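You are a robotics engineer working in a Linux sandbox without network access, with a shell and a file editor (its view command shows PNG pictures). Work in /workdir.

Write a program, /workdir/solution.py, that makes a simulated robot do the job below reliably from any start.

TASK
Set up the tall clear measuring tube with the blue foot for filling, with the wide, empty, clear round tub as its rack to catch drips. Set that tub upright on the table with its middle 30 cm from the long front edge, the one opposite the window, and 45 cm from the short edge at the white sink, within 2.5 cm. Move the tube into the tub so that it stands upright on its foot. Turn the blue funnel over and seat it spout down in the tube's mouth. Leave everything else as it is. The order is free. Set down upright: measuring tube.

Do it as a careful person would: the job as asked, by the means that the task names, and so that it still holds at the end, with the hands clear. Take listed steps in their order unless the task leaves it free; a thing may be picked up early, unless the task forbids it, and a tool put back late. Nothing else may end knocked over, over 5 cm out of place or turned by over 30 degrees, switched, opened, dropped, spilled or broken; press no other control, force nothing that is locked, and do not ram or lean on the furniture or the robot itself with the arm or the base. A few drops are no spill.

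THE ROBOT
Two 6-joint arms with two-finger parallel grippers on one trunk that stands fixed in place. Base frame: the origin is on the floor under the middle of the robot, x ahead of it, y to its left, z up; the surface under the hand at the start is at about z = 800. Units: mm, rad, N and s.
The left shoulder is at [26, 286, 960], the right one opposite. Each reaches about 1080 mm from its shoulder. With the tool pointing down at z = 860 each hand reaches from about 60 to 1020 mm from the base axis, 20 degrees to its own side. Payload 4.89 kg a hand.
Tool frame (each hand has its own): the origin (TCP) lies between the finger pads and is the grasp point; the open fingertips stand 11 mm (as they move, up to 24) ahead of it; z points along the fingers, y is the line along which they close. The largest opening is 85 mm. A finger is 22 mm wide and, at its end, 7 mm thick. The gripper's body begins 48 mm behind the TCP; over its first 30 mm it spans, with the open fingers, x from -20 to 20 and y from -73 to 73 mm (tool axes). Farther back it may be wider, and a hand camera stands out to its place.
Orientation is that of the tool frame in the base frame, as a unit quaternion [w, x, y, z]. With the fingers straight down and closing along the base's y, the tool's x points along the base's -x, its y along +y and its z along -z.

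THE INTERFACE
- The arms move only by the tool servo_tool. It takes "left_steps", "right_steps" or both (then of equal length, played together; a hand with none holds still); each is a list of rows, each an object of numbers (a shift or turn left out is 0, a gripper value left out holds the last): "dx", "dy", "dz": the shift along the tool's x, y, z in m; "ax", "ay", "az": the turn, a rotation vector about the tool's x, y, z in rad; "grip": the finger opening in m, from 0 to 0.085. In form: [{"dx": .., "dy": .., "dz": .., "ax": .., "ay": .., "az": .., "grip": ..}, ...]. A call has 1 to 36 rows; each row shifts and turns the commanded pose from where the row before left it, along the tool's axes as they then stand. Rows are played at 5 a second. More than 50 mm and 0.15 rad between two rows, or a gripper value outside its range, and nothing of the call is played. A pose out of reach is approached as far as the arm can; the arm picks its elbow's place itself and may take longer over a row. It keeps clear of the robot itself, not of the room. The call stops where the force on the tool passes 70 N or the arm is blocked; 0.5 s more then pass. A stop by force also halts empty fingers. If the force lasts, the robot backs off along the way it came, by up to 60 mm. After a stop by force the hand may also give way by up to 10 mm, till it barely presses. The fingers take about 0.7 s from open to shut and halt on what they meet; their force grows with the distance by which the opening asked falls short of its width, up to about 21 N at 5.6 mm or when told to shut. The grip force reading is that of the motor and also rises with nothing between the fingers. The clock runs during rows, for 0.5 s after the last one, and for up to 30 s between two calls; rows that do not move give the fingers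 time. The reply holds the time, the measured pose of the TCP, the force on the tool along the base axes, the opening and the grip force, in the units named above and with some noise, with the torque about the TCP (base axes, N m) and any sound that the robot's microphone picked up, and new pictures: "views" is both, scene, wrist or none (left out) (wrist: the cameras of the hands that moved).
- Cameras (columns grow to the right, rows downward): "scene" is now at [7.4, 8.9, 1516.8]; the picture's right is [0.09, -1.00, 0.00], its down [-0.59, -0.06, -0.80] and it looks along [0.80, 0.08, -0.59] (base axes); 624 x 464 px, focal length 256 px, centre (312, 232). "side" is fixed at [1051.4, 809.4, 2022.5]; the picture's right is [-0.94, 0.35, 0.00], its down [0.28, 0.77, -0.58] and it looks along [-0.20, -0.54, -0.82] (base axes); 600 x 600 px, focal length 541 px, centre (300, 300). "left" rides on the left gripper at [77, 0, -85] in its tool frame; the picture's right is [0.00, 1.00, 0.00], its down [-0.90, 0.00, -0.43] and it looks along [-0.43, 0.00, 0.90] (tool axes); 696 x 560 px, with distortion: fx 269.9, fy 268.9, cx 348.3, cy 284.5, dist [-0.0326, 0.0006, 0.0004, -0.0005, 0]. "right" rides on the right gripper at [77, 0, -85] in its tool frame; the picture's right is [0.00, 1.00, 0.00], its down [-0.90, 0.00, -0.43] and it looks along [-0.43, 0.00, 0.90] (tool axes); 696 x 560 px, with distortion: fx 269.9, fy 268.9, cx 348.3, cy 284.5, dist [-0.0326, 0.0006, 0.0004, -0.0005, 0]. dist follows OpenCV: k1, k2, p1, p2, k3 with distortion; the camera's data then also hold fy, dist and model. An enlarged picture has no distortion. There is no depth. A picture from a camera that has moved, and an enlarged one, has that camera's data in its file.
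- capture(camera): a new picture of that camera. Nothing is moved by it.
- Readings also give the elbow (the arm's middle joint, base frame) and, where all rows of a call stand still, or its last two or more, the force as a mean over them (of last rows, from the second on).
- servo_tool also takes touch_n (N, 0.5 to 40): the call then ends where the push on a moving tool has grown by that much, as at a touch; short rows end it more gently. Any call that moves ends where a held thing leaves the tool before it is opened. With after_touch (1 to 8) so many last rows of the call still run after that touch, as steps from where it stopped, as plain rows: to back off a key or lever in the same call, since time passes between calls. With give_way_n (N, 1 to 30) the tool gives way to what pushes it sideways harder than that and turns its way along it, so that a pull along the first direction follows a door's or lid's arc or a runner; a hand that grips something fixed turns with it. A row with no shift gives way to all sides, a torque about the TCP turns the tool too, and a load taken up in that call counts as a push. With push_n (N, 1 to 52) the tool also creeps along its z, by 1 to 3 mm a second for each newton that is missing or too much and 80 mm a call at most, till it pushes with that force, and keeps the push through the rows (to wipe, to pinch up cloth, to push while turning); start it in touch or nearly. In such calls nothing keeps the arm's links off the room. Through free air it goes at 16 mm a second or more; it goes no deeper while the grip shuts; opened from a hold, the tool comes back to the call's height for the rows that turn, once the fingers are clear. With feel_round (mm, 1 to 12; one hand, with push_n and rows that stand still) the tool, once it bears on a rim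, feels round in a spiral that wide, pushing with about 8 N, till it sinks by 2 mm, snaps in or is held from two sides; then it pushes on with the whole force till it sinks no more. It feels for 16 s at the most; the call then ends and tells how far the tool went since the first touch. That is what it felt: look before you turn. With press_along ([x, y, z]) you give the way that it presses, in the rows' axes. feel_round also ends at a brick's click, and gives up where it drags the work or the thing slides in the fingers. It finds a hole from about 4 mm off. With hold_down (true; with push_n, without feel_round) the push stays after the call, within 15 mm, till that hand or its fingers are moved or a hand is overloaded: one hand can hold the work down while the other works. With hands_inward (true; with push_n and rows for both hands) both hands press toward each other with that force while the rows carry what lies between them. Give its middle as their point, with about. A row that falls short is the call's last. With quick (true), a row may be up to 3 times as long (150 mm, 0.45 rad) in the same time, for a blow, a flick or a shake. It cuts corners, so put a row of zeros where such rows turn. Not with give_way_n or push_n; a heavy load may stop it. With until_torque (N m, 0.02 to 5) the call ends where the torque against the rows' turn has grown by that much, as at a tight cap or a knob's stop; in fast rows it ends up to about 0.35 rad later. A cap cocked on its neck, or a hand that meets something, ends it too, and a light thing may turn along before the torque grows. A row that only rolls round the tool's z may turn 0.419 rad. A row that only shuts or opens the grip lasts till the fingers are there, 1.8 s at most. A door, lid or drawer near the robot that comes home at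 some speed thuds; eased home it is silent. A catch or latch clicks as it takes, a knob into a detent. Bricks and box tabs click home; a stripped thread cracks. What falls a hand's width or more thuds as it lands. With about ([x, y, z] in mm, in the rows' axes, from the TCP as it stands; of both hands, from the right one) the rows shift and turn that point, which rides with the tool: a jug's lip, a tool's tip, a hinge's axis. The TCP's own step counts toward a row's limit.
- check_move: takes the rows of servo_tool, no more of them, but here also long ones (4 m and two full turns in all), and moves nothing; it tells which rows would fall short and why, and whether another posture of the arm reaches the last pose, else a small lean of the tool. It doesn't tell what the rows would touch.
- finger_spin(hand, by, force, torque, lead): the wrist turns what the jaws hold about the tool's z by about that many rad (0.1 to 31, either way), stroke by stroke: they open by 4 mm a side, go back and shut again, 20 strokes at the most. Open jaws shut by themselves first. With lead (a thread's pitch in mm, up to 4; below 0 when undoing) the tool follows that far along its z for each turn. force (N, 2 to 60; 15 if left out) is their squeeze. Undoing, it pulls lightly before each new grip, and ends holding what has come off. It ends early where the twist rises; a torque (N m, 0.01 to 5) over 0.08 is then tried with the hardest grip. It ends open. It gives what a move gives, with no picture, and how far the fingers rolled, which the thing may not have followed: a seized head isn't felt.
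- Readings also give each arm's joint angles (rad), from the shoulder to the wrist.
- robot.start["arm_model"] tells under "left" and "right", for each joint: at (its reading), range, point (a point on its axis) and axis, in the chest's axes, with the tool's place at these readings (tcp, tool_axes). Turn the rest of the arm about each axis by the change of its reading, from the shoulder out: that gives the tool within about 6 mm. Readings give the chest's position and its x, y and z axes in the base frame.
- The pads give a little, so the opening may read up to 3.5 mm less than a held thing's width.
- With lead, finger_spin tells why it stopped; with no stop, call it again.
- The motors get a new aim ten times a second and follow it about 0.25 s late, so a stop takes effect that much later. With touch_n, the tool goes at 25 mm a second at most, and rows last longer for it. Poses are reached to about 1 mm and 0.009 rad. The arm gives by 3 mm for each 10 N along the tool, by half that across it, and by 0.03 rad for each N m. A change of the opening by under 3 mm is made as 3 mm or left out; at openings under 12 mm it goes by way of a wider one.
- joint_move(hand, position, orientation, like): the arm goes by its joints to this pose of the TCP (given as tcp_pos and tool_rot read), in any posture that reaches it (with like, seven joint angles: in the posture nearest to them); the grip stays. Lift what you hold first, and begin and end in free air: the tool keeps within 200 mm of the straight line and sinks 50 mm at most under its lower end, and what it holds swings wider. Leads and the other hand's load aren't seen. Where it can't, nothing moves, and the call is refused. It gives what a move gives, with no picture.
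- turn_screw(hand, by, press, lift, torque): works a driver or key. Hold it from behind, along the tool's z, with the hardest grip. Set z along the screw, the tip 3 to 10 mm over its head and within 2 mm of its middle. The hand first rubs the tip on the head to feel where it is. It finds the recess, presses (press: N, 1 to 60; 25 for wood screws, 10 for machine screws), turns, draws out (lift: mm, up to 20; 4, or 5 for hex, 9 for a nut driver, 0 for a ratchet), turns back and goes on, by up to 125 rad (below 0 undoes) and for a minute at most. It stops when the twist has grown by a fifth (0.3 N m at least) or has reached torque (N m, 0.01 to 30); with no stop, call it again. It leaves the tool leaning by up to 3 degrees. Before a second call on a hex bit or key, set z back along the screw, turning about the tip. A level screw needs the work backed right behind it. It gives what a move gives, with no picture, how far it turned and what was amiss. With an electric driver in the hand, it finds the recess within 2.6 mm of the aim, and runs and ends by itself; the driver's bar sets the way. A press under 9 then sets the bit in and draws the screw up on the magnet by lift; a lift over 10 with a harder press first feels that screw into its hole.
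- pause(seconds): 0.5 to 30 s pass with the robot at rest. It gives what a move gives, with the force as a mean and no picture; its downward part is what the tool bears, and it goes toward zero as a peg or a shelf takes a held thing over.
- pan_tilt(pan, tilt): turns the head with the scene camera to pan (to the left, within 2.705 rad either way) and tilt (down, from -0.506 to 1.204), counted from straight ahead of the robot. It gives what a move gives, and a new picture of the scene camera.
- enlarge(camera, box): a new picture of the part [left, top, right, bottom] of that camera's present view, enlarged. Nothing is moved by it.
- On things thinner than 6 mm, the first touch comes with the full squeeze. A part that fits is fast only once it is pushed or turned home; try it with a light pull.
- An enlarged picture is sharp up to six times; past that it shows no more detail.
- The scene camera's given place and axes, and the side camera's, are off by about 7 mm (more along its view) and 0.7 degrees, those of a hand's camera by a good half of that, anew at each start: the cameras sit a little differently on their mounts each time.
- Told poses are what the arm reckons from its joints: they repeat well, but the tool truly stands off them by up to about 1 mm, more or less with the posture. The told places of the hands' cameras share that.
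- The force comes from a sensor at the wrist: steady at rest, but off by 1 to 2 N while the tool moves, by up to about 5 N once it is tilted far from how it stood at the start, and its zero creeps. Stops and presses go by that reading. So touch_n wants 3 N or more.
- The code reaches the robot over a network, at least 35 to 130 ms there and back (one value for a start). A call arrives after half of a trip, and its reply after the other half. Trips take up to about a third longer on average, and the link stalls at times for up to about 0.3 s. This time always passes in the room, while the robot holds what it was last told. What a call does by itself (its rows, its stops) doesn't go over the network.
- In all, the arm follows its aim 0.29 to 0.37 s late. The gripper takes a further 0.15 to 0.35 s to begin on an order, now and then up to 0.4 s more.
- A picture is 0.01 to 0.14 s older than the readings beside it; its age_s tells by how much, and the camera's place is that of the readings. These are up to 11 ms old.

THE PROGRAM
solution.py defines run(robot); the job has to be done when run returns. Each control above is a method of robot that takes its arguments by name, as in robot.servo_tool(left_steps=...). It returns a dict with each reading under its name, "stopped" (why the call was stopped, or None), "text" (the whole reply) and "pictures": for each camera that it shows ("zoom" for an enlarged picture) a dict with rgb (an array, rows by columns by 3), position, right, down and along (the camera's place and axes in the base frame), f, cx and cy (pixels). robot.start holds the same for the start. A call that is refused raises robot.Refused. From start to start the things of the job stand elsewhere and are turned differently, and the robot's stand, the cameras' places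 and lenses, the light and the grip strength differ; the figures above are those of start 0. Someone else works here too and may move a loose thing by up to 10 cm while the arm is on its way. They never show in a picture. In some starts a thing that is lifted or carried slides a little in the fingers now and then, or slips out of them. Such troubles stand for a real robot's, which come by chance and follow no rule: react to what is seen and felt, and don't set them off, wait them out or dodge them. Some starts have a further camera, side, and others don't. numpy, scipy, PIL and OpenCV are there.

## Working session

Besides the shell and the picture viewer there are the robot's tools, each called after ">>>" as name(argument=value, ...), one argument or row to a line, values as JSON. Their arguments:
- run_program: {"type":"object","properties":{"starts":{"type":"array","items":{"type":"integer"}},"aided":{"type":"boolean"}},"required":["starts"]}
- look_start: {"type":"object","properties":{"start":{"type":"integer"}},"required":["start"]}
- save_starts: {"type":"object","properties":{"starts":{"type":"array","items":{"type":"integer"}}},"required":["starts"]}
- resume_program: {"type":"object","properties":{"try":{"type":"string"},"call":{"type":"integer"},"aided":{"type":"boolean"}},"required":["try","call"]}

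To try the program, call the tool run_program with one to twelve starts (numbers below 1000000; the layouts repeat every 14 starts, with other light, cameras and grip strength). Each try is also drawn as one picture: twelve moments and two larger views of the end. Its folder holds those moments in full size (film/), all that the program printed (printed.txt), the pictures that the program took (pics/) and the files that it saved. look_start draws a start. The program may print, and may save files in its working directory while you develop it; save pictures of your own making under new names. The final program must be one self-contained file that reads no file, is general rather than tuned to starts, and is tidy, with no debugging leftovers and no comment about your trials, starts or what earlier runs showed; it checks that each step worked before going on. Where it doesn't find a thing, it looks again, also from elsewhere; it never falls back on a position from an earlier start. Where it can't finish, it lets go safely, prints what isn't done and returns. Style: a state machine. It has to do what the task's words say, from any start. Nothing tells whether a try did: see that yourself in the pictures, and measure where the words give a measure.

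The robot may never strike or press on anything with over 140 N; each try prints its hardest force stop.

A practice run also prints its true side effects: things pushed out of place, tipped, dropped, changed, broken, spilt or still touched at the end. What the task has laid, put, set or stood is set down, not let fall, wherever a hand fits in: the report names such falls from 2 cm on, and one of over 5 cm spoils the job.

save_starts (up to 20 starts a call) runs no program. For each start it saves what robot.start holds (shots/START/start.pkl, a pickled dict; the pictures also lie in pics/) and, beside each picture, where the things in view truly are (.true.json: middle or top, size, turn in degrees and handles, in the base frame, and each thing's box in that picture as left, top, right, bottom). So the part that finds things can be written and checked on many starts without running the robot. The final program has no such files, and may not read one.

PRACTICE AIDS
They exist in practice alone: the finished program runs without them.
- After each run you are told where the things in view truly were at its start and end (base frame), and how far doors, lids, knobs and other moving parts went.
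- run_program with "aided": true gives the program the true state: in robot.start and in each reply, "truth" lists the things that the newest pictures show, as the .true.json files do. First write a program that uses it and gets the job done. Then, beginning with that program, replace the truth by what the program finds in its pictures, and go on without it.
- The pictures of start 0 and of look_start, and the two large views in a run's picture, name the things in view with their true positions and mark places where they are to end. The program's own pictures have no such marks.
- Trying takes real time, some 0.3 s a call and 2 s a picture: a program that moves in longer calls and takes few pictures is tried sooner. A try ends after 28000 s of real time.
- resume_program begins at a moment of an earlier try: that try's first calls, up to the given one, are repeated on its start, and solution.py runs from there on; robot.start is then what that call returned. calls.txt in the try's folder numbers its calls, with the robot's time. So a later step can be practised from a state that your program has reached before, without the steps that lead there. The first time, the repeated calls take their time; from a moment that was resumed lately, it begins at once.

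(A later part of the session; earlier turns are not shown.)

View /workdir/dev/o.png

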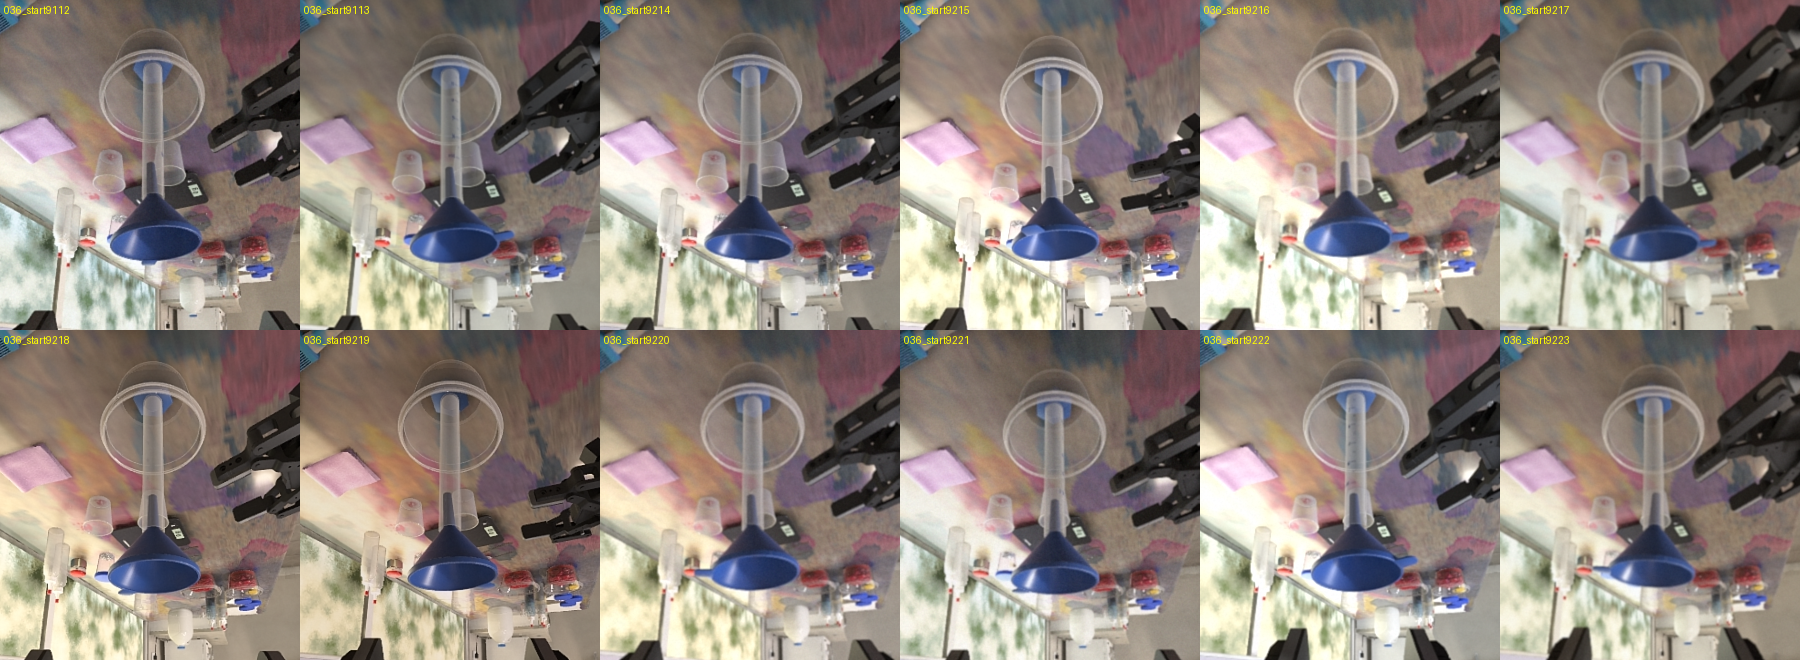

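View /workdir/runs/036_start9215/film.png

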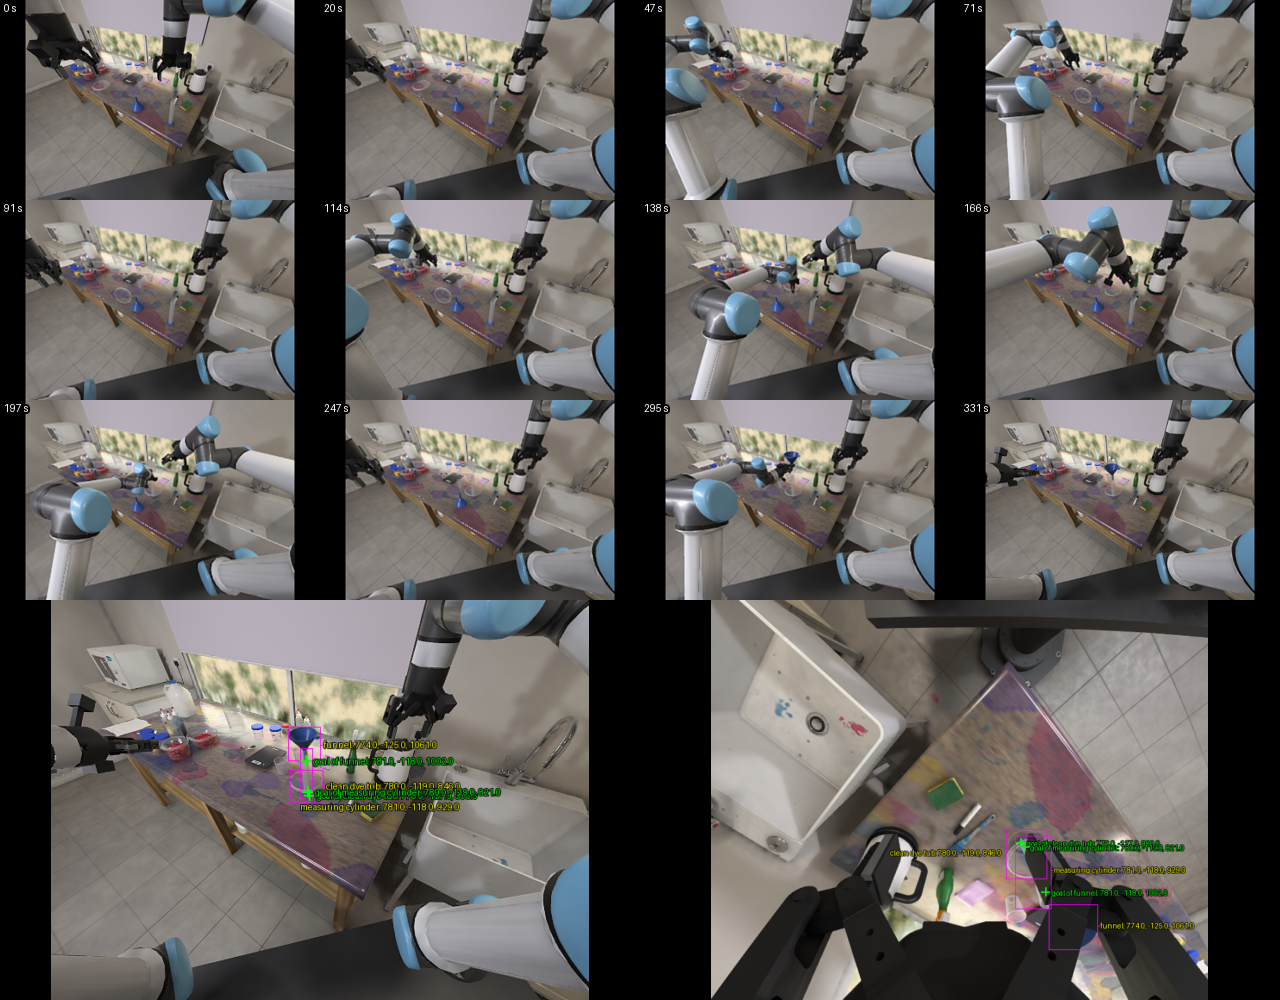

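```bash
cd /workdir && md5sum solution.py runs/036_start9223/solution.py runs/035_start9100/solution.py && grep -n -i -E "debug|trial|todo|earlier run|start [0-9]|truth|trace|imwrite|np\.load|open\(" solution.py; grep -n "^import\|^from\|print(" solution.py; sed -n 1,25p solution.py
```

```text
ded138e0ac3ffaed4c65ac915f751154  solution.py
ded138e0ac3ffaed4c65ac915f751154  runs/036_start9223/solution.py
ded138e0ac3ffaed4c65ac915f751154  runs/035_start9100/solution.py
12:import itertools
13:from collections import namedtuple
14:from enum import Enum, auto
15:from functools import cached_property
17:import cv2
18:import numpy as np
19:from scipy.optimize import least_squares, minimize
20:from scipy.spatial.distance import cdist
21:from scipy.spatial.transform import Rotation
1164:        print(trouble)
1177:            print("Not done: " + "; ".join(undone))
1179:            print("Done: the tub is at its place, with the tube in it and the funnel seated.")
1335:            print("survey: not found: " + ", ".join(missing))
"""Set up the measuring tube for filling: tub at its place, tube in the tub, funnel in the tube.

The hands' cameras survey the table. The three things are then moved one at a time:

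    SURVEY -> CHOOSE -> APPROACH -> GRIP -> LIFT -> CARRY -> AIM -> PUT or SEAT -> INSPECT -> CHOOSE ...

A tub that is too far off to be lifted safely is first drawn nearer (SLIDE). A step that fails its
check leads to RECOVER, which frees the hand and has the table surveyed again.

Lengths are in mm and angles in rad, in the robot's base frame unless said otherwise.
"""
import itertools
from collections import namedtuple
from enum import Enum, auto
from functools import cached_property

import cv2
import numpy as np
from scipy.optimize import least_squares, minimize
from scipy.spatial.distance import cdist
from scipy.spatial.transform import Rotation

rad = np.radians
```

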